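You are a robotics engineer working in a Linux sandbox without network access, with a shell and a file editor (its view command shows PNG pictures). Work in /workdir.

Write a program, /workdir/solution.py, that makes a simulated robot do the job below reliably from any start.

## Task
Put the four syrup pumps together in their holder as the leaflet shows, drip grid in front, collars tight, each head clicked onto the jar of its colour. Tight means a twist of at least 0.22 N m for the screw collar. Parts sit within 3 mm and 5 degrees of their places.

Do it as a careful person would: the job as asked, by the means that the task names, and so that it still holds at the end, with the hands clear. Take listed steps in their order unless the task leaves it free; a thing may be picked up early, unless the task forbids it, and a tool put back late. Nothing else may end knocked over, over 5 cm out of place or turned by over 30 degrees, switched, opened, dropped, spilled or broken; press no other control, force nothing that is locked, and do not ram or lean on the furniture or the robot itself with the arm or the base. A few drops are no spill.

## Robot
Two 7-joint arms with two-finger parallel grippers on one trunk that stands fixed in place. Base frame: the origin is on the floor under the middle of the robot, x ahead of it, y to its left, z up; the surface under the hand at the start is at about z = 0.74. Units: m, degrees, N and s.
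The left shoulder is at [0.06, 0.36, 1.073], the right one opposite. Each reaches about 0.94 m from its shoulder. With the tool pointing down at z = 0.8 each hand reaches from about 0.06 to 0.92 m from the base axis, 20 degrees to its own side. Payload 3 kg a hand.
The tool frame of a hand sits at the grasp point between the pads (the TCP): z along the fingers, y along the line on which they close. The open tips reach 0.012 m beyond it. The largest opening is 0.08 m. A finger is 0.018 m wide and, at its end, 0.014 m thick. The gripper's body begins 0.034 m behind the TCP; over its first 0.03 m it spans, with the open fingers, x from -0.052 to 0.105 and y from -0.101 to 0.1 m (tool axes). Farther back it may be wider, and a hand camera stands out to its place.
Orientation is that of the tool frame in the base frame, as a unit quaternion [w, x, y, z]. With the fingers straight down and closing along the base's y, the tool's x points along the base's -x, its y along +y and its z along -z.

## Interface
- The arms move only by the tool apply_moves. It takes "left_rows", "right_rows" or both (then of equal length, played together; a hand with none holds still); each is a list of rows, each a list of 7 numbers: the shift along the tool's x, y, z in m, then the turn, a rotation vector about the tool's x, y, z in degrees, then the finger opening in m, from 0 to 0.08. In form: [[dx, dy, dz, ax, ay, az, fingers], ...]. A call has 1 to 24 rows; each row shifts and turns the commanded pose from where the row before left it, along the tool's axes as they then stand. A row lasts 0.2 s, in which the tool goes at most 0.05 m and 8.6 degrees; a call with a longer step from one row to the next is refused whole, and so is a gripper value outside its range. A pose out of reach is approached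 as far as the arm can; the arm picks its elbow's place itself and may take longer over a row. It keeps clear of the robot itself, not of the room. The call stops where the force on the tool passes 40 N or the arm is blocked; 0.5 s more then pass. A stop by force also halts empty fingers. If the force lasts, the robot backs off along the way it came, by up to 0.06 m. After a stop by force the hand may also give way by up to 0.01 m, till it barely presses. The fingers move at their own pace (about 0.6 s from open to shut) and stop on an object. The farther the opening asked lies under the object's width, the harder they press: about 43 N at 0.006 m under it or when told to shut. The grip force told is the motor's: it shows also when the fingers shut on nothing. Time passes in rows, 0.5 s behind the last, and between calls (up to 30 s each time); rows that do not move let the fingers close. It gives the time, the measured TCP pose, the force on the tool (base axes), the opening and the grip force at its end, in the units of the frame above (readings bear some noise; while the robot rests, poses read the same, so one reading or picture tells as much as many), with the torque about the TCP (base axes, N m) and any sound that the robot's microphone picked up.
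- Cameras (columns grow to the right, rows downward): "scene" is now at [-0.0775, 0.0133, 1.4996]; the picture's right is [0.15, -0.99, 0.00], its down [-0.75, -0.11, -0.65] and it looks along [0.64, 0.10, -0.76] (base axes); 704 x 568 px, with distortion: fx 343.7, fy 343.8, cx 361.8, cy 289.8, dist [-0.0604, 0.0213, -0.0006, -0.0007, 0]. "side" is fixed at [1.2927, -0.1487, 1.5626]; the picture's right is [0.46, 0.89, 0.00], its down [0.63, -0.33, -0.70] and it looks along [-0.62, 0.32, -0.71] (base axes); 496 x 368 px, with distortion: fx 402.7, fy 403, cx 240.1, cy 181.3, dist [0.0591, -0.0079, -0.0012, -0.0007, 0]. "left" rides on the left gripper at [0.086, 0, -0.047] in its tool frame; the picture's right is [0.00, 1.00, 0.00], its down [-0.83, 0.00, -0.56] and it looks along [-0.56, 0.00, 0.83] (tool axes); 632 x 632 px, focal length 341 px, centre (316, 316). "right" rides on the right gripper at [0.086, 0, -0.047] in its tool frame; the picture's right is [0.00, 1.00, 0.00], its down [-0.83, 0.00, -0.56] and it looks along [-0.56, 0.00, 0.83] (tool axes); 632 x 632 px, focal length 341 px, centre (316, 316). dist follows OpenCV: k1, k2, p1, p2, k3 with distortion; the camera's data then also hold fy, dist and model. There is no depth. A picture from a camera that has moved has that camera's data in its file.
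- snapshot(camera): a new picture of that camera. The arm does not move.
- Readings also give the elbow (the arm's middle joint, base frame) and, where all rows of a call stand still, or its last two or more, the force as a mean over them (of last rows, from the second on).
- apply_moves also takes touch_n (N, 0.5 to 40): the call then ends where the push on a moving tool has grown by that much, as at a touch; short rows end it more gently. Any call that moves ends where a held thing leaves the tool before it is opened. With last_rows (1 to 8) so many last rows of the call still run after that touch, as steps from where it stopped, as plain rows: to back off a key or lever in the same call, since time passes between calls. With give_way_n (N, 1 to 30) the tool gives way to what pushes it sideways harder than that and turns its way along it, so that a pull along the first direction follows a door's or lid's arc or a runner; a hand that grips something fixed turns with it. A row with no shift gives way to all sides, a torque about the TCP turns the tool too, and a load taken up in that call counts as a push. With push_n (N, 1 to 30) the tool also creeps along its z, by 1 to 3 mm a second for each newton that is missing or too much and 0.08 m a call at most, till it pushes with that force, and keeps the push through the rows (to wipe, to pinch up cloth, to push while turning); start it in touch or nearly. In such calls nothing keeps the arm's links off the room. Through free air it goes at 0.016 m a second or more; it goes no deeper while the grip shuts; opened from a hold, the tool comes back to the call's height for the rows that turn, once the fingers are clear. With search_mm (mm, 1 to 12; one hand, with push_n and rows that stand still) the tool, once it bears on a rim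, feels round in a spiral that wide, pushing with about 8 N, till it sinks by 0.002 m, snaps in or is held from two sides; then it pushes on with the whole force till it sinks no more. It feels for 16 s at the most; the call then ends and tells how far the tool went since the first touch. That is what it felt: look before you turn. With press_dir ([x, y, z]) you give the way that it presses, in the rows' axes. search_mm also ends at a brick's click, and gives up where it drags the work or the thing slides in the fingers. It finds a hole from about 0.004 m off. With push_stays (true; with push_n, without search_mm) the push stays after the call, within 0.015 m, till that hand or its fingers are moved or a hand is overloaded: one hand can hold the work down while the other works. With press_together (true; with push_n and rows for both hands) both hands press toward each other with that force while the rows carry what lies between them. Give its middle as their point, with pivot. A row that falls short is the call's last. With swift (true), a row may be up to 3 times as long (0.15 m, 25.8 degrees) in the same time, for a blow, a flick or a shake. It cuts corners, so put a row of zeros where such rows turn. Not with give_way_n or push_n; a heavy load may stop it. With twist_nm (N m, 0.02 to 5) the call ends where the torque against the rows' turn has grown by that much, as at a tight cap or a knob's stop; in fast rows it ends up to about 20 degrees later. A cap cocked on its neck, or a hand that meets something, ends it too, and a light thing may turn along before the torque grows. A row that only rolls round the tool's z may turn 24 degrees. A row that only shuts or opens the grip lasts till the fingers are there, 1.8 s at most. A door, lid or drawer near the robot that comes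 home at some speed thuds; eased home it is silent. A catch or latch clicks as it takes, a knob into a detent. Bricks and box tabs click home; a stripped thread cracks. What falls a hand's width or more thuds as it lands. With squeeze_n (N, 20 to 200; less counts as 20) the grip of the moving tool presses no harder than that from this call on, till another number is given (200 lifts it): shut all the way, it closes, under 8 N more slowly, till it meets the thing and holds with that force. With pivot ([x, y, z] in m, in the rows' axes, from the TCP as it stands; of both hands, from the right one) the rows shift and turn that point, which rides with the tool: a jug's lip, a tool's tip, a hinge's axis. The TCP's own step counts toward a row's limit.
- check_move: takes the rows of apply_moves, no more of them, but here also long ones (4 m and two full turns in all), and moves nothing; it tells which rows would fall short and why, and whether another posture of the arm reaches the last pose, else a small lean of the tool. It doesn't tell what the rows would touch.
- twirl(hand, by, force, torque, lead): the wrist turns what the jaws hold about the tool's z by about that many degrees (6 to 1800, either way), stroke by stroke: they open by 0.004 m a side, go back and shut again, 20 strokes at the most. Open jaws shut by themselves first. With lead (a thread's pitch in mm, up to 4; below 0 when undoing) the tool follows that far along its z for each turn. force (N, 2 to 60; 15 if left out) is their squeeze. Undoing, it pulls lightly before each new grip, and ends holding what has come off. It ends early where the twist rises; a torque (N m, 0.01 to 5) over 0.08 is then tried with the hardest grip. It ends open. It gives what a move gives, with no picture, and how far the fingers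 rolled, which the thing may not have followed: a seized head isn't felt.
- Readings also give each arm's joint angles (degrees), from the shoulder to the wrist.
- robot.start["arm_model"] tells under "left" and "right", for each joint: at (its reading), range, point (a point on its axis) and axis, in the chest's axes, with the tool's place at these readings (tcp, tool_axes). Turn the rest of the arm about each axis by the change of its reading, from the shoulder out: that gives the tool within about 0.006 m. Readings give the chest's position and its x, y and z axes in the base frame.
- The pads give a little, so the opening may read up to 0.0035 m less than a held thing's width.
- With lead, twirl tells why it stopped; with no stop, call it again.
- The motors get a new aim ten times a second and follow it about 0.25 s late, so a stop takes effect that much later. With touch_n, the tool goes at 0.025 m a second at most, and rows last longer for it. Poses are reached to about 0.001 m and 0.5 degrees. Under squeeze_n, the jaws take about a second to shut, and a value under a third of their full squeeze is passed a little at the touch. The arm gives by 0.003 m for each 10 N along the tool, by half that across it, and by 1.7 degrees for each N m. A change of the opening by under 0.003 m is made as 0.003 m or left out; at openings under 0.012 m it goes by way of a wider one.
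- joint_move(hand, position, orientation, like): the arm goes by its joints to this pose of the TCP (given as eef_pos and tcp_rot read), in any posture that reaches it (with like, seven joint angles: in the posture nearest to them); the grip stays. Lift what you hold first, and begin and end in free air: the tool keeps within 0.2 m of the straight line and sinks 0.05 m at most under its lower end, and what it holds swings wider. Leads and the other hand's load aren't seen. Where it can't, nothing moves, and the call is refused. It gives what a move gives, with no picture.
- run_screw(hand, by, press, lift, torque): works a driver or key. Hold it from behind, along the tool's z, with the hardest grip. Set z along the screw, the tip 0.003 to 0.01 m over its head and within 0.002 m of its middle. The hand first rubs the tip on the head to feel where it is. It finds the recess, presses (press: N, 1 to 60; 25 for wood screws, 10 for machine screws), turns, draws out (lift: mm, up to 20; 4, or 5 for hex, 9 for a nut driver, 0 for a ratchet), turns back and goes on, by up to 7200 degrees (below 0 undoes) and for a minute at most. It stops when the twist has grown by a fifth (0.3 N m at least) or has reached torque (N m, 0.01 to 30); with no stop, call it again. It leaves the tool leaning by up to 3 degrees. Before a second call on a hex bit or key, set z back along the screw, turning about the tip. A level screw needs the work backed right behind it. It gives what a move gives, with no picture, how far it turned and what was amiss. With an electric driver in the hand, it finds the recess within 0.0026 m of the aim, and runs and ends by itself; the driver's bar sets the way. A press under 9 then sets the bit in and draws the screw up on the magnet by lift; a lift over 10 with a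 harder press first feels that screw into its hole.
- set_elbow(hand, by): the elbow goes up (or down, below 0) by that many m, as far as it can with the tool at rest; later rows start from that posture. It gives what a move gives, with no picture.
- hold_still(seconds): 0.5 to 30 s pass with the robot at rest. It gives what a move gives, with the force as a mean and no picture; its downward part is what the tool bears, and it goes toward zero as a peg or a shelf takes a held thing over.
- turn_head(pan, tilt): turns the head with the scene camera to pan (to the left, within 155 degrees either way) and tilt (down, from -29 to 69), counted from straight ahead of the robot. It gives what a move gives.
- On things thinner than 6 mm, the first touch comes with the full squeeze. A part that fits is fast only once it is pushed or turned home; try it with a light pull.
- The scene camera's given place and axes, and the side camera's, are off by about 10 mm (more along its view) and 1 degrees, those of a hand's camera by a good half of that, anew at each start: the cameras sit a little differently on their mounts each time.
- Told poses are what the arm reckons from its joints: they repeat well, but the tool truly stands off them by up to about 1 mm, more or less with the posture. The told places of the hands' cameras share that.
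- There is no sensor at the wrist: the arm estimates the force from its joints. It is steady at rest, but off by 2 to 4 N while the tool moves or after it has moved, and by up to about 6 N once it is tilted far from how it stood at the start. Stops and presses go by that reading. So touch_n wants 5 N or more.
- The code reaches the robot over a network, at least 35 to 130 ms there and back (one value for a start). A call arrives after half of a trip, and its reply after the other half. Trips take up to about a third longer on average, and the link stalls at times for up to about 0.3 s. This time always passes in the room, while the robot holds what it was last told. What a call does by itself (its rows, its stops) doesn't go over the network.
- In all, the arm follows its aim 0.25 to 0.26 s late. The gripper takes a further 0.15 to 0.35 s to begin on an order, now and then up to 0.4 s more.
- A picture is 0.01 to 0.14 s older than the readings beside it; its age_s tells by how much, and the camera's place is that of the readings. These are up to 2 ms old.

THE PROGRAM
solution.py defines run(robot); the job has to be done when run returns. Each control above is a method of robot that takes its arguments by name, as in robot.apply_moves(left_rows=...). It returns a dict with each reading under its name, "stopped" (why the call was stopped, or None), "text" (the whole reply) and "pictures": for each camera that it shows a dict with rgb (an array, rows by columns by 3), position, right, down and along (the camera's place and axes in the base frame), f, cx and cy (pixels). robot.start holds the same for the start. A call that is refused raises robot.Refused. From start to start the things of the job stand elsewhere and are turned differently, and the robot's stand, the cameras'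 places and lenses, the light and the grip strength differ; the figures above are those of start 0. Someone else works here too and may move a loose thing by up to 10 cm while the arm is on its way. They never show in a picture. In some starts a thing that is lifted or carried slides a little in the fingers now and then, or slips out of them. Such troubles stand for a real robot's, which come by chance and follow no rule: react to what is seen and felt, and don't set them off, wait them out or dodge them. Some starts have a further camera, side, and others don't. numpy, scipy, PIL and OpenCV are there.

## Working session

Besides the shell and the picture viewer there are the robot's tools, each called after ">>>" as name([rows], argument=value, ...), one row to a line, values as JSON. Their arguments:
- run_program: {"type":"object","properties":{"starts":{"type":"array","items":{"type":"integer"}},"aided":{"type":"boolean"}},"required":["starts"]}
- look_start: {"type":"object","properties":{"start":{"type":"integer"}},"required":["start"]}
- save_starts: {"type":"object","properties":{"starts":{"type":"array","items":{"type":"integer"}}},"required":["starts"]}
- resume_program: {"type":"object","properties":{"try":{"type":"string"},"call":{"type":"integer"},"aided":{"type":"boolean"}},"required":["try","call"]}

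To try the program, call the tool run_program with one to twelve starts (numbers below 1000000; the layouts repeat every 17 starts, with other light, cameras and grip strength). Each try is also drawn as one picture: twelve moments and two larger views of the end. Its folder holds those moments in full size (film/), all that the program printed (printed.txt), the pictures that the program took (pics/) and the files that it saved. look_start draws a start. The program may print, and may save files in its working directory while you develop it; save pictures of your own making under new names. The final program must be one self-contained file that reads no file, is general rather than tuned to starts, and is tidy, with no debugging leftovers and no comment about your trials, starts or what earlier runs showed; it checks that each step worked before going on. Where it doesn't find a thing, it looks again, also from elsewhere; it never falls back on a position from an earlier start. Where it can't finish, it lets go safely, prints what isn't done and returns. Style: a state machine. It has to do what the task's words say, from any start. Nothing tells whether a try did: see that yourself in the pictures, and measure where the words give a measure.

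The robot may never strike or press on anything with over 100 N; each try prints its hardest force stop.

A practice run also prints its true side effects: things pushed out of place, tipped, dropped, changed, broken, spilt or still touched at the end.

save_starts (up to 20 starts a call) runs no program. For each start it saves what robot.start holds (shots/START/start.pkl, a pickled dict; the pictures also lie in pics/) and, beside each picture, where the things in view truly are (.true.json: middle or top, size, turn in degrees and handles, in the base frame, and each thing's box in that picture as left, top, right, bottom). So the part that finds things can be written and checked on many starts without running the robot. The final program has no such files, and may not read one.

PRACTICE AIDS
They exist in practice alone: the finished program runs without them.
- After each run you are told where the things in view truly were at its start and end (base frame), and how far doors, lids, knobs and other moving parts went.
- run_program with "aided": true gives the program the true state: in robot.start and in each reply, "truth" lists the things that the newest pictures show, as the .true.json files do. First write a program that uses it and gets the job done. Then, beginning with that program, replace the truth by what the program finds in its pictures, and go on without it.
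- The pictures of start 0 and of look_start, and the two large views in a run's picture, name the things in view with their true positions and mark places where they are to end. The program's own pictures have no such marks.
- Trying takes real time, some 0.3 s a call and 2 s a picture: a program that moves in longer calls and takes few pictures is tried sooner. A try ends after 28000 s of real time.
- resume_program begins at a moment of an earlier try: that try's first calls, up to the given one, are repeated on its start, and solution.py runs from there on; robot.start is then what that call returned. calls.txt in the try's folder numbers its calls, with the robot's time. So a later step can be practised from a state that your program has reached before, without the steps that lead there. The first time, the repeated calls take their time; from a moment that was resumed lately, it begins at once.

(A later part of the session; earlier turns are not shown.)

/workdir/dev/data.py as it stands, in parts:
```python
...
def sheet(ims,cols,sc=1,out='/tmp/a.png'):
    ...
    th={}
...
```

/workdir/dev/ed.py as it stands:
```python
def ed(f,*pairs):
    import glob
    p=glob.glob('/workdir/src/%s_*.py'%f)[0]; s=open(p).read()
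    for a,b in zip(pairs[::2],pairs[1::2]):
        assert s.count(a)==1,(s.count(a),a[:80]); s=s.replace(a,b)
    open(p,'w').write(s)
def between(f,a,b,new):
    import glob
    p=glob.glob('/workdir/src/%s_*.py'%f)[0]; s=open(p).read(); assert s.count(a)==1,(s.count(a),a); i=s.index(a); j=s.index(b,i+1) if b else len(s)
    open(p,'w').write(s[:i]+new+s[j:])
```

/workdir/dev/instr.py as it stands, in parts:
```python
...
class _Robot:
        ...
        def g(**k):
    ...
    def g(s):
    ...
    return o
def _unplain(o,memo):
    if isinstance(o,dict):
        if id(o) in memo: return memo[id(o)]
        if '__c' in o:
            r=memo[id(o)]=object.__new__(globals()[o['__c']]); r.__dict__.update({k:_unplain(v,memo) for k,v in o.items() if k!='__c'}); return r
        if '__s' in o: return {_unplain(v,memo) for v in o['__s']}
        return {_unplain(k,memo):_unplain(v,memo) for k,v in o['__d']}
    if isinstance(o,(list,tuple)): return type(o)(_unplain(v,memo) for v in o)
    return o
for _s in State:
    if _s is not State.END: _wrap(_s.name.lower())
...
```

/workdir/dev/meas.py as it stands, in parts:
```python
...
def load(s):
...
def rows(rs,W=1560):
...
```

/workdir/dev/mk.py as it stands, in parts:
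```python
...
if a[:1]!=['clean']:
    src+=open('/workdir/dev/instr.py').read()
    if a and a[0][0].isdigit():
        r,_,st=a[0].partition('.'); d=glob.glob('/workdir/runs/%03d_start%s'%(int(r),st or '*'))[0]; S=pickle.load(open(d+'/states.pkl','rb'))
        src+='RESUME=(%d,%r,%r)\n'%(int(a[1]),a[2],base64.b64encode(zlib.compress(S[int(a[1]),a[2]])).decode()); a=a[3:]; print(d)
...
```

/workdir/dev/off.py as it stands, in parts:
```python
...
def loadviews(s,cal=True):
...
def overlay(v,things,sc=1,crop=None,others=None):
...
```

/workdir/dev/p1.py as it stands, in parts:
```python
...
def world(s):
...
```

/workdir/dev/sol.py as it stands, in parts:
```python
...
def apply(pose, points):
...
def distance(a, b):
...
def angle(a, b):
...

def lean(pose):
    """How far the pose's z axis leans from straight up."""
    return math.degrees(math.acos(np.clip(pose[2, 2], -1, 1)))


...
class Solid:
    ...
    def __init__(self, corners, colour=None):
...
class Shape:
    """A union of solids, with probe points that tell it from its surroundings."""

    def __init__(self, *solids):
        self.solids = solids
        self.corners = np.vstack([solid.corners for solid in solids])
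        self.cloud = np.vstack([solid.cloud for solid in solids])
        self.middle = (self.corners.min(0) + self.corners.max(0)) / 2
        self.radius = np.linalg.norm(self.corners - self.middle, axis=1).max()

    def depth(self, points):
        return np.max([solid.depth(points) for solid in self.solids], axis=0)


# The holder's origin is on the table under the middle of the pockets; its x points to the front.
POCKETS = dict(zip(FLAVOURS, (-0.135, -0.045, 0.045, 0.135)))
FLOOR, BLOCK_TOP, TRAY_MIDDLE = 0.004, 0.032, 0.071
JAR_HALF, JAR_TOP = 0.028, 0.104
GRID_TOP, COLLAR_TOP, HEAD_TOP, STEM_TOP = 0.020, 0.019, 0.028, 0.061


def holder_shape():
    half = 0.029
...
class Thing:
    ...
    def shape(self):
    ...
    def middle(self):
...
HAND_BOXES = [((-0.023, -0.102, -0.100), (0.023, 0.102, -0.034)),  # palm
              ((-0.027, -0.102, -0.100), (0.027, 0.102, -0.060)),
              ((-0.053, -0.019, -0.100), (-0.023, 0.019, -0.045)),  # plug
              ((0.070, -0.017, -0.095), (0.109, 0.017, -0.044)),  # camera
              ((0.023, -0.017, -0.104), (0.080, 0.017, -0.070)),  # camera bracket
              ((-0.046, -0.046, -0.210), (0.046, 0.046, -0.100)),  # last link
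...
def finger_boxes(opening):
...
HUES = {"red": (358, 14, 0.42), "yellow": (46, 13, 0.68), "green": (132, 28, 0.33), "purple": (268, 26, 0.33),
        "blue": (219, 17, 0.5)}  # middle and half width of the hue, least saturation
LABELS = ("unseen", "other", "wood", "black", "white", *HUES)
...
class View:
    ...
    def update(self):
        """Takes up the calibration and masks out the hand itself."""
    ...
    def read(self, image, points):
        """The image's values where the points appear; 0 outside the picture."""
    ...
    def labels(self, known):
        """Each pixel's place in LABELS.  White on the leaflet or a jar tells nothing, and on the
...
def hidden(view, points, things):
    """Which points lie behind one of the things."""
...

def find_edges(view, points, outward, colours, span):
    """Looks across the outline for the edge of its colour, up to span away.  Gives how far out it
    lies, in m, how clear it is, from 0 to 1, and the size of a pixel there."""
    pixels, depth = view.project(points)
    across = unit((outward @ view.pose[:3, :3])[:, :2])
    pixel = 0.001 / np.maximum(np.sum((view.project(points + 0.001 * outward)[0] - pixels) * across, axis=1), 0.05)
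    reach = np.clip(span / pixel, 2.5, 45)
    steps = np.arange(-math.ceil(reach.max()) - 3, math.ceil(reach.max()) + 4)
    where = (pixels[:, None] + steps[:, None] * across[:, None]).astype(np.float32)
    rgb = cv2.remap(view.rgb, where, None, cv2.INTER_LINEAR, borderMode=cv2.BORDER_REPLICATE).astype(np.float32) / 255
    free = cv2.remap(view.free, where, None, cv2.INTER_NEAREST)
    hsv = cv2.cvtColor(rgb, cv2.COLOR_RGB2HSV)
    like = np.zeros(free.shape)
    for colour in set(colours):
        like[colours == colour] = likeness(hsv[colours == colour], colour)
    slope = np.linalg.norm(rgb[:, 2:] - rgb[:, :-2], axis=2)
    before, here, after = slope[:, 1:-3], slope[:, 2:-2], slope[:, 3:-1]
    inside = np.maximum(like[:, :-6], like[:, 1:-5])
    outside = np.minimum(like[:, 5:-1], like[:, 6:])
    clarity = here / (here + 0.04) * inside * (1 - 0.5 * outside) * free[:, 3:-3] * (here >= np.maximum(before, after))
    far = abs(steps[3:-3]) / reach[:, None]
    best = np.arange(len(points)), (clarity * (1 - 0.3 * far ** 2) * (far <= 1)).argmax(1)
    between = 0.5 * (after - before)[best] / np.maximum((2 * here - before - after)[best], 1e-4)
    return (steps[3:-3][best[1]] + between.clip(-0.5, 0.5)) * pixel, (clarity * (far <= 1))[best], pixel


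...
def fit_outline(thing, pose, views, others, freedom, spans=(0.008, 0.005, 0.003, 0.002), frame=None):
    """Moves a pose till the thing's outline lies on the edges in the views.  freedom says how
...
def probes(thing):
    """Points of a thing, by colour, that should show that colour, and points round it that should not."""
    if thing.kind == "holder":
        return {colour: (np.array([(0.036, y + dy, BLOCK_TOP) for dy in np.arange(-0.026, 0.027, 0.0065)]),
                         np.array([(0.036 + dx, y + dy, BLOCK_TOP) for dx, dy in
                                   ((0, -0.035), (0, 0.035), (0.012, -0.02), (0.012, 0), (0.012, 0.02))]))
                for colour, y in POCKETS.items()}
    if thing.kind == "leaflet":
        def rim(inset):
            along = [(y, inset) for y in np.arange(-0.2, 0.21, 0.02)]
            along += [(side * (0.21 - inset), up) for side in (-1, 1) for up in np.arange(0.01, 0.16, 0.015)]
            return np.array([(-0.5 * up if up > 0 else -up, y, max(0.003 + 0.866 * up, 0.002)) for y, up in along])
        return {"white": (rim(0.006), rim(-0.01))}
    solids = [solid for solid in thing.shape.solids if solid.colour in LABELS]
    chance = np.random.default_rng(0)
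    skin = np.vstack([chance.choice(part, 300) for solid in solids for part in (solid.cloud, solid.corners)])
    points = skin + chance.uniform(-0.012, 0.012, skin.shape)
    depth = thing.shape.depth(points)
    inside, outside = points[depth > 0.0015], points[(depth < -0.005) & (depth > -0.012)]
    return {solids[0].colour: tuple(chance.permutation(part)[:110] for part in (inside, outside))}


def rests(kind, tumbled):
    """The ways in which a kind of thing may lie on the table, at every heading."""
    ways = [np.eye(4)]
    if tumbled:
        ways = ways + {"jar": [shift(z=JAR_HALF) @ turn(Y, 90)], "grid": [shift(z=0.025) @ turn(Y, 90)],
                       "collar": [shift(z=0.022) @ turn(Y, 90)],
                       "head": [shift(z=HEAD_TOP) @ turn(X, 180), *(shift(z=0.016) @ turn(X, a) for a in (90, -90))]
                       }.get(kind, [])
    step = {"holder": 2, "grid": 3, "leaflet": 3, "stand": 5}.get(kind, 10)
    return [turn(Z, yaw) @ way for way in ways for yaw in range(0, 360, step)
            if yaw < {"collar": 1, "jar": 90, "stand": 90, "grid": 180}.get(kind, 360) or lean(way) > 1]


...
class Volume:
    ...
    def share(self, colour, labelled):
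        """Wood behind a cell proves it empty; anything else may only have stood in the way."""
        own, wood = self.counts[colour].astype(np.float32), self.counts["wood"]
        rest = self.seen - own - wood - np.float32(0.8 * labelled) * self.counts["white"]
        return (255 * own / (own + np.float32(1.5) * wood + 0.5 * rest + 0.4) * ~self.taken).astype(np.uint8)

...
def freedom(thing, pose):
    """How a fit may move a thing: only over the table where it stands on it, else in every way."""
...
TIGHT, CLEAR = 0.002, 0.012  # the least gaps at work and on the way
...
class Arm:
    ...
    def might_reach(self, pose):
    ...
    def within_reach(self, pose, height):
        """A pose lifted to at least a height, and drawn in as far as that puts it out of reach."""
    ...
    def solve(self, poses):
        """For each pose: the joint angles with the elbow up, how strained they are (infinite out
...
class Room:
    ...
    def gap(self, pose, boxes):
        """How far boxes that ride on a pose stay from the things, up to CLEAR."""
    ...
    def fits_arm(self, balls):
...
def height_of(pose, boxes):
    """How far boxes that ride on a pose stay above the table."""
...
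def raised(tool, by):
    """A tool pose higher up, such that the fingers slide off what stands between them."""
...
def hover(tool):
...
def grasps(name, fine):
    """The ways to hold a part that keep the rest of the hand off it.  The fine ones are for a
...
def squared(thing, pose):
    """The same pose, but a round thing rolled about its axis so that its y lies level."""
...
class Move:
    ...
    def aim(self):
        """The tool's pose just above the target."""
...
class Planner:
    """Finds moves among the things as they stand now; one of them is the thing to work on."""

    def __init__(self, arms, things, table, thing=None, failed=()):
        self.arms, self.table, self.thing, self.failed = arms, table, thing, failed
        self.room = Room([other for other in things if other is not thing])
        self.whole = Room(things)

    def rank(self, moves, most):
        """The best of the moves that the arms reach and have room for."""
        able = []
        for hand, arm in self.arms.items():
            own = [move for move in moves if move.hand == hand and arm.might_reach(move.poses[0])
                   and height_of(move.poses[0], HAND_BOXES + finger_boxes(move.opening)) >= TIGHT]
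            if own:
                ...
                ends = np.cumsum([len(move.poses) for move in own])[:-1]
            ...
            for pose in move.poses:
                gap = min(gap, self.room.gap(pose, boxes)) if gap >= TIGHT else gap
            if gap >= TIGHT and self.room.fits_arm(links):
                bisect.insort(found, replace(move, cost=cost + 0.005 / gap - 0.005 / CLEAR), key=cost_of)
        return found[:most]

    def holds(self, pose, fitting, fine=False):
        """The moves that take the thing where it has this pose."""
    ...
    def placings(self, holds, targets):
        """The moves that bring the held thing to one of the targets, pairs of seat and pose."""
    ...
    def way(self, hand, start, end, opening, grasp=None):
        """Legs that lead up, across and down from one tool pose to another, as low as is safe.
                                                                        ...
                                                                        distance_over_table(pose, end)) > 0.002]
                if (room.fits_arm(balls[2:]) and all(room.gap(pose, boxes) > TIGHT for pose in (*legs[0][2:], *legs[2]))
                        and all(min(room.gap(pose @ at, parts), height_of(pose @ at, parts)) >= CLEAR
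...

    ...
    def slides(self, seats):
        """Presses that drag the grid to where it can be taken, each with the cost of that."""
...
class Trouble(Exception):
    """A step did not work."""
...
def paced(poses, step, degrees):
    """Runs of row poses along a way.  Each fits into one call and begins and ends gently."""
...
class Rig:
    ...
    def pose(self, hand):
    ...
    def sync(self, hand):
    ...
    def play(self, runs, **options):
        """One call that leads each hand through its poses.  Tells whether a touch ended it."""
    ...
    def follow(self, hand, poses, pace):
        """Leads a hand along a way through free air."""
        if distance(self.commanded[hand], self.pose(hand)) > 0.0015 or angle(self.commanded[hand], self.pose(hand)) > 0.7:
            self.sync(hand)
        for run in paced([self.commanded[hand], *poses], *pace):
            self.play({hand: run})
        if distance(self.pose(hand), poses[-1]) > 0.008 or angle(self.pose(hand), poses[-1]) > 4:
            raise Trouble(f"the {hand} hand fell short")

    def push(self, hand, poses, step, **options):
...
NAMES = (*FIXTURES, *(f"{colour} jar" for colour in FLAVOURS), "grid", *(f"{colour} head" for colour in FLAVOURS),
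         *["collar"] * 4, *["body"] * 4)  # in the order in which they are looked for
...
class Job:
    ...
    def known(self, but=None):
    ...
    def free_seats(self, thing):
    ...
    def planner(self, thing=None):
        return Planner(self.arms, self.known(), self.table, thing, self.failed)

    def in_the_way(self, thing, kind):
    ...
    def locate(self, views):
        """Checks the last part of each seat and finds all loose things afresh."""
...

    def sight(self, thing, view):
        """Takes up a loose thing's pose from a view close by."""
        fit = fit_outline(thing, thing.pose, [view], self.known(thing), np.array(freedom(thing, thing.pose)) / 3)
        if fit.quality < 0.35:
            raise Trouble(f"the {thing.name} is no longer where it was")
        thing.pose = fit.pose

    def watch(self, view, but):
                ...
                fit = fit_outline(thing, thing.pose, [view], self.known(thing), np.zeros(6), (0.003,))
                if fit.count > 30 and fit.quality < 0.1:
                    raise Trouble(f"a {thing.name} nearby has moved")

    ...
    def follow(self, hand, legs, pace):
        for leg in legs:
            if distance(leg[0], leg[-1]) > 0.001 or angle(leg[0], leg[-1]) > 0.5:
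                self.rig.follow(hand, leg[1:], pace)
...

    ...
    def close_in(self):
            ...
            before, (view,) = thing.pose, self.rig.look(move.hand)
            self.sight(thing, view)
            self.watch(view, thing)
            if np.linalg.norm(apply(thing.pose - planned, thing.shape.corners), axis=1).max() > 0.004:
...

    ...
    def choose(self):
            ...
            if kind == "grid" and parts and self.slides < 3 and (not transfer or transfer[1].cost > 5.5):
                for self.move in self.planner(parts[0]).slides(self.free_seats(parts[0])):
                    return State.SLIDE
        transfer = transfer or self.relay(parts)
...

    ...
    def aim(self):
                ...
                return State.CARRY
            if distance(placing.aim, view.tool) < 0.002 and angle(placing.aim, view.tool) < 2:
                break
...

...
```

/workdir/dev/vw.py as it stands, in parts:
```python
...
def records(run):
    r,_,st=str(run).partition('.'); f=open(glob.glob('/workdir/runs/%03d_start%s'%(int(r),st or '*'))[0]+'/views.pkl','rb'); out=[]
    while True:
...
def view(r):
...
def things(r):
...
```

View /tmp/a.png

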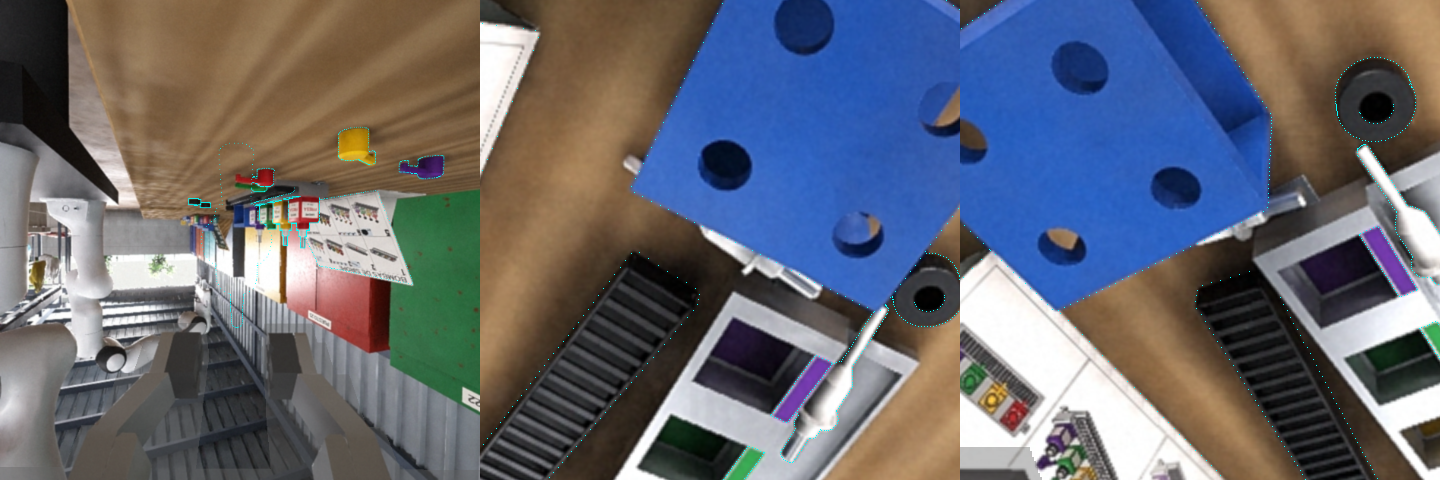

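```bash
cd /workdir/dev; cat > st.py <<'E'
from vw import *
_s=open('/workdir/dev/instr.py').read(); exec(_s[_s.index('def _unplain'):_s.index('for _s in State')])
np.set_printoptions(precision=4,suppress=True,linewidth=170)
def state(run,call,name):
    r,_,st=str(run).partition('.'); d=glob.glob('/workdir/runs/%03d_start%s'%(int(r),st or '*'))[0]
    S=pickle.load(open(d+'/states.pkl','rb')); j=object.__new__(Job); D=_unplain(pickle.loads(S[call,name]),{})
    j.rig=object.__new__(Rig); j.rig.mounts,j.rig.commanded,j.rig.fingers=D.pop('rig'); j.rig.pose=lambda h:j.rig.commanded[h]; j.__dict__.update(D); return j
E
cat > q.py <<'E'
from st import *
j=state('26.5',51,'carry'); m=j.move; P=j.planner(m.thing); arm=j.arms[m.hand]
print(np.degrees(arm.limits))
pl=P.placings([m],[(None,j.placing.target)]); print(len(pl),[p.aim[:3,3] for p in pl])
for start in (m.poses[1],j.rig.pose(m.hand)):
    print([P.way(m.hand,start,p.aim,p.opening,m.grasp) is not None for p in pl])
    for h in (0.79,0.85,0.9,0.95,1.0):
        a=arm.within_reach(start,h); jo,s,b=arm.solve(a[None]); print(h,a[:3,3],np.degrees(jo[0]).round(),s,P.room.gap(a,HAND_BOXES+finger_boxes(pl[0].opening)))
E
python q.py
```

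```text
[[-164.  -99. -164.   29. -164.  -33. -209.]
 [ 164.   99.  164.  174.  164.  179.  119.]]
0 []
[]Traceback (most recent call last):
  File "/workdir/dev/q.py", line 8, in <module>
    a=arm.within_reach(start,h); jo,s,b=arm.solve(a[None]); print(h,a[:3,3],np.degrees(jo[0]).round(),s,P.room.gap(a,HAND_BOXES+finger_boxes(pl[0].opening)))
                                                                                                                                             ~~^^^
IndexError: list index out of range
```

```bash
cd /workdir/dev; cat > q.py <<'E'
from st import *
j=state('26.5',51,'carry'); m=j.move; P=j.planner(m.thing); arm=j.arms[m.hand]; p=j.placing
print(p.poses[0],p.target,m.grasp.pose, p.target@m.grasp.pose, sep='\n')
for t in (p.poses[0],p.target@m.grasp.pose):
    print(height_of(t,HAND_BOXES+finger_boxes(p.opening)),arm.solve(t[None])[1],P.room.gap(t,HAND_BOXES+finger_boxes(p.opening)))
E
python q.py
```

```text
[[ 0.8576 -0.5     0.1205  0.4406]
 [-0.4951 -0.866  -0.0696  0.0796]
 [ 0.1392 -0.     -0.9903  0.7552]
 [ 0.      0.      0.      1.    ]]
[[ 0.1055  0.5    -0.8596  0.44  ]
 [-0.0609  0.866   0.4963  0.08  ]
 [ 0.9925  0.      0.1219  0.7533]
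 [ 0.      0.      0.      1.    ]]
[[ 0.2646 -0.     -0.9644  0.0018]
 [ 0.001  -1.      0.0003  0.    ]
 [-0.9644 -0.0011 -0.2646 -0.0007]
 [ 0.      0.      0.      1.    ]]
[[ 0.8574 -0.4991  0.1258  0.4408]
 [-0.4938 -0.8666 -0.0723  0.0796]
 [ 0.1451 -0.0001 -0.9894  0.755 ]
 [ 0.      0.      0.      1.    ]]
0.002022892060538517 [0.0269] 0.012
0.0018506121885482063 [0.029] 0.012
```

```bash
cd /workdir/dev; python top.py 1 12 13 15 10 3 9 8; (timeout 500 python p3.py 0 & timeout 500 python p3.py 1; wait) 2>&1 | cut -c1-500
```

```text
1 {('ch', 0): (0.01, (0, 5, 28)), ('ch', 15): (0.0071, (15, -5, 28))}
9 {('stem', 15): (0.0024, (-15, 5, 32)), ('ch', 15): (0.012, (-15, -5, 9)), ('ch', 30): (0.012, (-30, -5, 13)), ('ch', 45): (0.012, (-45, 0, 12)), ('ch', 60): (0.012, (-60, 5, 13))}
12 {('ch', 30): (0.012, (-30, -5, 32)), ('ch', 45): (0.012, (-45, -5, 32)), ('ch', 60): (0.012, (-60, -5, 37))}
15 {('stem', 15): (0.0035, (15, 10, 34)), ('stem', 30): (0.0042, (30, 10, 20))}
3 {('stem', 45): (0.0055, (45, -10, 20)), ('ch', 60): (0.0024, (60, -5, 28))}
11 {('stem', 15): (0.0104, (-15, 5, 33)), ('stem', 30): (0.012, (-30, -5, 9)), ('ch', 30): (0.0031, (-30, -5, 38)), ('stem', 45): (0.012, (-45, -5, 5)), ('ch', 45): (0.012, (45, 10, 10)), ('stem', 60): (0.005, (-60, 10, 10)), ('ch', 60): (0.0031, (-60, 5, 6))}
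13 {('ch', 60): (0.0037, (60, -5, 13)), 'flange': (0.0044, 15)}
```

View /tmp/a.png

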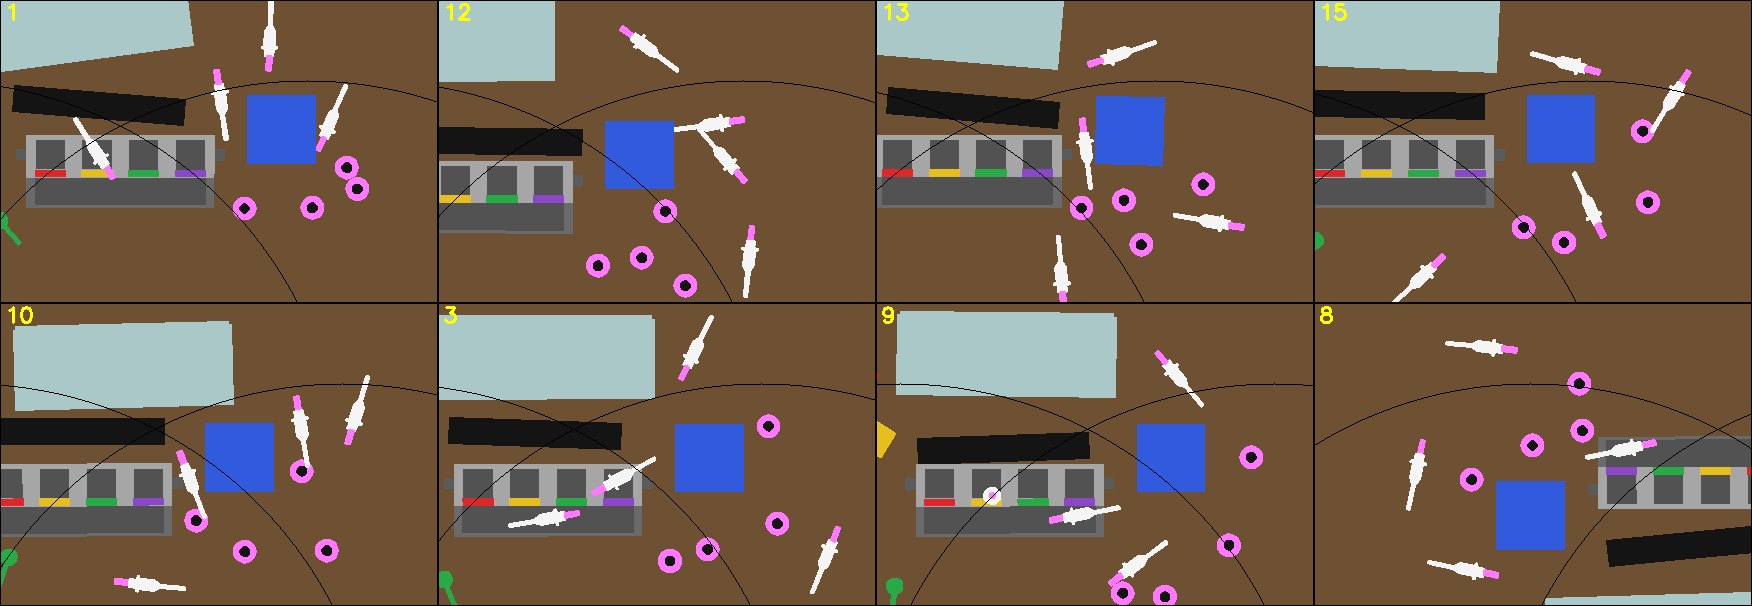

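```bash
cd /workdir/dev; cat > e1.py <<'E'
from ed import *
ed('e','''    def __init__(self, arms, things, table, thing=None, failed=()):
        self.arms, self.table, self.thing, self.failed = arms, table, thing, failed
''','''    def __init__(self, arms, things, table, thing=None, failed=(), least=TIGHT):
        self.arms, self.table, self.thing, self.failed, self.least = arms, table, thing, failed, least
''',
'finger_boxes(move.opening)) >= TIGHT]','finger_boxes(move.opening)) >= self.least]',
'''if gap >= TIGHT else gap
            if gap >= TIGHT and''','''if gap >= self.least else gap
            if gap >= self.least and''',
'cost=cost + 0.005 / gap - 0.005 / CLEAR)','cost=cost + 0.005 / max(gap, TIGHT) - 0.005 / CLEAR)',
'room.gap(pose, boxes) > TIGHT for pose','room.gap(pose, boxes) > self.least for pose')
ed('f','''        if distance(self.commanded[hand], self.pose(hand)) > 0.0015 or angle(self.commanded[hand], self.pose(hand)) > 0.7:
            self.sync(hand)
        for run in paced([self.commanded[hand], *poses], *pace):
            self.play({hand: run})
        if distance(self.pose(hand), poses[-1]) > 0.008 or angle(self.pose(hand), poses[-1]) > 4:
            raise Trouble(f"the {hand} hand fell short")
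''','''        for way in (poses, poses[-1:]):
            if not alike(self.commanded[hand], self.pose(hand), 0.0015, 0.7):
                self.sync(hand)
            for run in paced([self.commanded[hand], *way], *pace):
                self.play({hand: run})
            if alike(self.pose(hand), poses[-1], 0.005, 3):
                return
            if not alike(self.pose(hand), poses[-1], 0.02, 8):
                break
        if not alike(self.pose(hand), poses[-1], 0.008, 4):
            raise Trouble(f"the {hand} hand fell short")
''')
ed('a','''def lean(pose):''','''def alike(a, b, length, degrees):
    return distance(a, b) < length and angle(a, b) < degrees


def lean(pose):''')
ed('g','''        return Planner(self.arms, self.known(), self.table, thing, self.failed)
''','''        """A planner that, while a move is under way, does not give it up for a narrower gap."""
        return Planner(self.arms, self.known(), self.table, thing, self.failed, 0.0 if self.move else TIGHT)
''',
'''                for self.move in self.planner(parts[0]).slides(self.free_seats(parts[0])):
''','''                for self.move in self.planner(parts[0]).slides(self.free_seats(parts[0])):
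''',
'''    def sight(self, thing, view):
        """Takes up a loose thing's pose from a view close by."""
        fit = fit_outline(thing, thing.pose, [view], self.known(thing), np.array(freedom(thing, thing.pose)) / 3)
        if fit.quality < 0.35:
            raise Trouble(f"the {thing.name} is no longer where it was")
        thing.pose = fit.pose
''','''    def sight(self, thing, view, just_seen=False):
        """Takes up a loose thing's pose from a view close by."""
        fit = fit_outline(thing, thing.pose, [view], self.known(thing), np.array(freedom(thing, thing.pose)) / 3)
        if fit.quality > 0.35:
            thing.pose = fit.pose
        elif not just_seen or bare_share(view, thing, self.known(thing)) > 0.4:
            raise Trouble(f"the {thing.name} is no longer where it was")
''',
'''                if fit.count > 30 and fit.quality < 0.1:
''','''                if fit.count > 30 and fit.quality < 0.2 and bare_share(view, thing, self.known(thing)) > 0.5:
''',
'self.sight(thing, view)\n            self.watch','self.sight(thing, view, last)\n            self.watch',
'''            if distance(leg[0], leg[-1]) > 0.001 or angle(leg[0], leg[-1]) > 0.5:''','''            if not alike(leg[0], leg[-1], 0.001, 0.5):''',
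'''distance(placing.aim, view.tool) < 0.002 and angle(placing.aim, view.tool) < 2:''','''alike(placing.aim, view.tool, 0.002, 2):''')
ed('b','''def find_edges(''','''def bare_share(view, thing, others):
    """The share of a thing's place in a view that shows the bare table instead."""
    points = apply(thing.pose, thing.shape.core)
    points = points[(view.read(view.free, points) > 0) & ~hidden(view, points, others)]
    return np.sum(view.read(view.labels([]), points) == LABELS.index("wood")) / (len(points) + 10)


def find_edges(''')
ed('a','''    """A union of solids, with probe points that tell it from its surroundings."""
''','''    """A union of solids."""
''','''        return np.max([solid.depth(points) for solid in self.solids], axis=0)
''','''        return np.max([solid.depth(points) for solid in self.solids], axis=0)

    def scatter(self, least, most):
        """Points near the surface that lie between two depths."""
        chance = np.random.default_rng(0)
        skin = np.vstack([chance.choice(part, 300) for solid in self.solids if not solid.marking and solid.colour != "metal"
                          for part in (solid.cloud, solid.corners)])
        points = skin + chance.uniform(-0.012, 0.012, skin.shape)
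        depth = self.depth(points)
        return chance.permutation(points[(least < depth) & (depth < most)])[:110]
''')
ed('b','thing.shape.core','thing.shape.scatter(0.002, 1)')
between('d','''    solids = [solid for solid in thing.shape.solids if solid.colour in LABELS]''','\n\ndef rests','''    return {thing.shape.solids[0].colour: (thing.shape.scatter(0.0015, 1), thing.shape.scatter(-0.012, -0.005))}
''')
ed('d','''        """Wood behind a cell proves it empty; anything else may only have stood in the way."""
        own, wood = self.counts[colour].astype(np.float32), self.counts["wood"]
        rest = self.seen - own - wood - np.float32(0.8 * labelled) * self.counts["white"]
''','''        """Wood behind a cell proves it empty.  Anything else may only have stood in the way, most
        of all a coloured thing in front of a low cell."""
        own, wood = self.counts[colour].astype(np.float32), self.counts["wood"]
        rest = self.seen - own - wood - np.float32(0.8 * labelled) * self.counts["white"]
        rest[..., :10] -= np.float32(0.8) * sum(self.counts[other][..., :10] for other in HUES if other != colour)
''')
E
python e1.py; cat > t7.py <<'E'
from vw import *
# survey replay: t7.py run first_call last_call
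R=records(sys.argv[1]); a,b=map(int,sys.argv[2:4]); S=[r for r in R if a<=r['call']<=b]; mo=[r for r in R if r['mounts']][0]['mounts']
for r in S: r['mounts']=mo
V=[view(r) for r in S]; t0=time.time()
j=object.__new__(Job); j.things=[Thing(n) for n in NAMES]; j.holder=j.things[0]; j.table=None; j.seats={}; j.fast=set()
_f=sol.find
def find(vol,name,*a):
    r=_f(vol,name,*a); print(name,[(round(f.quality,2),f.count,*f.pose[:3,3].round(3).tolist(),round(lean(f.pose))) for f in r],'%.0fs'%(time.time()-t0)); return r
sol.find=find; j.locate(V)
E
python t7.py 26.5 0 37 | tail -3; (timeout 560 python p1.py 1 12 & timeout 560 python p1.py 13 15; wait) 2>&1 | cut -c1-400
```

```text
purple head [(0.79, 501, 0.697, 0.56, 0.74, 0)] 11s
collar [(0.96, 1436, 0.65, -0.308, 0.74, 0), (0.92, 1811, 0.582, -0.078, 0.74, 0), (0.91, 1807, 0.517, -0.228, 0.74, 0), (0.87, 1499, 0.454, -0.122, 0.74, 0)] 12s
body [(0.91, 1761, 0.859, -0.17, 0.754, 83), (0.88, 1760, 0.763, -0.29, 0.753, 83), (0.85, 1510, 0.705, -0.055, 0.754, 83), (0.82, 2104, 0.597, 0.019, 0.759, 87)] 20s
13 aside[r lean31 roll-6 c2.1 at[ 21 -12  16]] ASIDE FAIL [ 0.9   -0.297  0.752] |grid 3.8[r lean20 roll0 c2.0 at[ 0  0 27]] |jar 0.2 0.1 0.6 0.9 |body 1.6 1.7 1.4 FAIL [array([ 0.9  , -0.297,  0.752])] |collar 0.4 0.8 0.8 1.4 |head 0.4 0.5 0.3 1.0 t 16
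1 aside[r lean1 roll1 c1.3 at[24  0 16]] ASIDE FAIL [ 0.935 -0.288  0.752] aside[r lean46 roll-8 c2.3 at[ 17 -17  16]] |grid 2.7[l lean20 roll0 c1.1 at[ 0  0 27]] |jar 0.1 0.1 0.6 0.9 |body 1.7 3.3 1.4 FAIL [array([ 0.935, -0.288,  0.752])] |collar 0.1 0.8 0.9 1.2 |head 0.5 0.3 0.3 0.9 t 23
15 aside[r lean5 roll-0 c0.3 at[ 2  0 -1]] ASIDE FAIL [ 0.882 -0.319  0.753] |grid 3.5[l lean11 roll5 c2.4 at[ 0  0 25]] |jar 0.1 0.1 1.3 0.9 |body 2.9 1.4 2.2 FAIL [array([ 0.882, -0.319,  0.753])] |collar 0.3 0.7 0.9 1.3 |head 0.2 0.5 0.2 1.2 t 15
Traceback (most recent call last):
  File "/workdir/dev/p1.py", line 39, in <module>
    if q: out.append('SLIDE%s'%((inverse(t.pose)@q[0].target)[:2,3])); t.pose=q[0].target; continue
                                 ~~~~~~~~~~~~~~~^~~~~~~~~~~~
ValueError: matmul: Input operand 1 does not have enough dimensions (has 0, gufunc core with signature (n?,k),(k,m?)->(n?,m?) requires 1)
```

```bash
cd /workdir/dev; sed -i "s/if q: out.append('SLIDE%s'%((inverse(t.pose)@q\[0\].target)\[:2,3\])); t.pose=q\[0\].target; continue/if q: d=(q[0].poses[1]-q[0].poses[0])[:3,3]; out.append('SLIDE%s'%d); t.pose=shift(*d)@t.pose; continue/" p1.py; cat > p4.py <<'E'
from p1 import *
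cases={1:[0.935,-0.288],3:[0.917,-0.235],9:[0.857,-0.177],11:[0.812,-0.174],12:[0.908,-0.18],13:[0.9,-0.297],15:[0.882,-0.319]}
for s in map(int,sys.argv[1:]):
    p=cases[s]; arms,K,tab=world(s); b=min([k for k in K if k.kind=='body'],key=lambda k:np.linalg.norm(k.middle[:2]-p))
    P=Planner(arms,K,tab,b); pose=squared(b,b.pose); arm=arms['right']; rows=[]; t0=time.time()
    G=grasps('body',True); T=np.array([(pose if g.swing is None else pose@g.swing)@g.pose for g in G])
    ok=[i for i,t in enumerate(T) if t[2,2]<-0.4 and abs(t[2,1])<0.4 and arm.might_reach(t) and height_of(t,HAND_BOXES+finger_boxes(G[i].opening))>=TIGHT]
    jo,st,balls=arm.solve(T[ok]); n=0
    for i,q,e,bl in zip(ok,jo,st,balls):
        if np.isfinite(e):
            n+=1; g=G[i]; bx=HAND_BOXES+finger_boxes(g.opening); t=T[i]; gp=P.room.gap(t,bx)
            if gp>-0.002:
                ps=np.array([raised(t,0.03),hover(t)]); j2,s2,b2=arm.solve(ps)
                rows.append((-gp,'at%s skew%.0f lean%.0f roll%.0f gaps %s reach %s q4 %.0f arm %s'%((g.pose[:3,3]*1e3).round(),0 if g.swing is None else angle(g.swing,np.eye(4)),180-lean(t),np.degrees(t[2,1]),np.array([gp]+[P.room.gap(x,bx) for x in ps])*1e3,np.isfinite(s2),np.degrees(q[3]),P.room.fits_arm(bl))))
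    print(s,len(G),len(ok),n,len(rows),'holds',len(P.holds(b.pose,False,True)),'t%.0f'%(time.time()-t0))
    for r in sorted(rows)[:4]: print('  ',r[1])
E
python p4.py 1 12 13 15 3 9 11
```

```text
1 11266 1364 1162 0 holds 0 t11
12 11266 82 12 9 holds 0 t1
   at[  6.  -1. -12.] skew30 lean31 roll2 gaps [12. 12. 12.] reach [ True  True] q4 49 arm False
   at[  7.   0. -11.] skew30 lean26 roll-3 gaps [12. 12. 12.] reach [ True  True] q4 36 arm False
   at[  7.  -1. -11.] skew20 lean26 roll-3 gaps [12. 12. 12.] reach [ True  True] q4 40 arm False
   at[  7.  -1. -11.] skew30 lean26 roll2 gaps [12. 12. 12.] reach [ True  True] q4 40 arm False
13 11266 581 311 4 holds 0 t2
   at[23. -6. 16.] skew20 lean14 roll-7 gaps [ 1.585  7.995 12.   ] reach [ True  True] q4 47 arm True
   at[23. -6. 16.] skew10 lean16 roll-7 gaps [ 0.489  7.817 12.   ] reach [ True  True] q4 47 arm True
   at[23. -6. 16.] skew30 lean13 roll-7 gaps [ 0.193  6.072 12.   ] reach [ True  True] q4 46 arm True
   at[23. -6. 16.] skew0 lean17 roll-8 gaps [ 0.17   7.803 12.   ] reach [ True  True] q4 46 arm True
15 11266 1563 1204 11 holds 0 t6
   at[ 2.  0. 57.] skew10 lean43 roll9 gaps [ 3.013  1.777 12.   ] reach [ True  True] q4 35 arm True
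   at[ 3.  0. 56.] skew20 lean24 roll-7 gaps [ 1.591  0.733 12.   ] reach [ True  True] q4 35 arm True
   at[ 3.  0. 56.] skew20 lean24 roll7 gaps [ 1.591  0.733 12.   ] reach [ True  True] q4 35 arm True
   at[ 2.  0. 53.] skew10 lean43 roll9 gaps [-0.246 -0.574 12.   ] reach [ True  True] q4 34 arm True
3 11266 1347 1179 6 holds 2 t5
   at[ 22. -10.  16.] skew20 lean23 roll7 gaps [12. 12. 12.] reach [ True  True] q4 36 arm True
   at[ 21. -12.  16.] skew10 lean30 roll7 gaps [10.162 12.    12.   ] reach [ True  True] q4 33 arm True
   at[ 20. -14.  16.] skew10 lean34 roll-7 gaps [ 4.36 12.   12.  ] reach [ True  True] q4 44 arm False
   at[ 20. -14.  16.] skew10 lean34 roll7 gaps [ 4.36 12.   12.  ] reach [ True  True] q4 45 arm False
9 11266 734 304 43 holds 24 t2
   at[  7.   0. -10.] skew30 lean12 roll-3 gaps [12. 12. 12.] reach [ True  True] q4 53 arm True
   at[  7.  -1. -10.] skew30 lean11 roll2 gaps [12. 12. 12.] reach [ True  True] q4 53 arm True
   at[ 4.  0. -9.] skew20 lean7 roll-2 gaps [12. 12. 12.] reach [ True  True] q4 37 arm True
   at[ 4. -0. -9.] skew30 lean11 roll2 gaps [12. 12. 12.] reach [ True  True] q4 52 arm True
11 11266 3601 3493 503 holds 311 t21
   at[ 0.  0. 51.] skew30 lean12 roll-9 gaps [12. 12. 12.] reach [ True  True] q4 56 arm True
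   at[ 0.  0. 51.] skew30 lean14 roll-4 gaps [12. 12. 12.] reach [ True  True] q4 65 arm True
   at[ 0.  0. 51.] skew30 lean9 roll-4 gaps [12. 12. 12.] reach [ True  True] q4 66 arm True
   at[ 0.  0. 55.] skew20 lean29 roll8 gaps [12. 12. 12.] reach [ True  True] q4 65 arm True
```

```bash
cd /workdir; python - <<'E'
import json,glob
for s in (1,15):
    f=glob.glob(f'shots/{s}/pics/*scene*.true.json')[0]; T=json.load(open(f)); T=T if isinstance(T,list) else T.get('things',T)
    for t in T:
        if not any(k in t['name'] for k in('jar','head','collar')): print(s,{k:v for k,v in t.items() if k!='box'})
E
cd dev; cat > q.py <<'E'
from off import *
V,m=loadviews(15); K=[Thing(n,p) for n,p in pickle.load(open('../ds/w15.pkl','rb'))]; st=K[2]
ims=[overlay(V[i],[],2,(st.middle+[0.04,0,0],220)) for i in (3,5,9,11,13,17)]
sheet(ims,3)
E
python q.py
```

```text
1 {'name': 'drip grid', 'centre': [0.801, 0.041, 0.75], 'size': [0.33, 0.05, 0.02], 'yaw': -95.0, 'tilt': 0, 'foot_top_z': [0.74, 0.76]}
1 {'name': 'pump body', 'centre': [0.802, -0.195, 0.752], 'size': [0.032, 0.032, 0.138], 'yaw': 99.0, 'tilt': 83, 'foot_top_z': [0.725, 0.78]}
1 {'name': 'pump body', 'centre': [0.718, 0.05, 0.777], 'size': [0.032, 0.032, 0.138], 'yaw': -59.0, 'tilt': 89, 'foot_top_z': [0.753, 0.801]}
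1 {'name': 'pump body', 'centre': [0.936, -0.287, 0.752], 'size': [0.032, 0.032, 0.138], 'yaw': -90.0, 'tilt': 83, 'foot_top_z': [0.725, 0.78]}
1 {'name': 'pump body', 'centre': [0.776, -0.407, 0.752], 'size': [0.032, 0.032, 0.138], 'yaw': 78.0, 'tilt': 83, 'foot_top_z': [0.722, 0.783]}
15 {'name': 'drip grid', 'centre': [0.802, 0.003, 0.75], 'size': [0.33, 0.05, 0.02], 'yaw': -91.0, 'tilt': 0, 'foot_top_z': [0.74, 0.76]}
15 {'name': 'pump body', 'centre': [0.464, -0.035, 0.752], 'size': [0.032, 0.032, 0.138], 'yaw': 44.0, 'tilt': 83, 'foot_top_z': [0.725, 0.78]}
15 {'name': 'pump body', 'centre': [0.882, -0.318, 0.752], 'size': [0.032, 0.032, 0.138], 'yaw': -17.0, 'tilt': 83, 'foot_top_z': [0.725, 0.78]}
15 {'name': 'pump body', 'centre': [0.609, -0.364, 0.753], 'size': [0.032, 0.032, 0.138], 'yaw': 114.0, 'tilt': 83, 'foot_top_z': [0.728, 0.777]}
15 {'name': 'pump body', 'centre': [0.808, -0.52, 0.758], 'size': [0.032, 0.032, 0.138], 'yaw': 58.0, 'tilt': 95, 'foot_top_z': [0.736, 0.779]}
```

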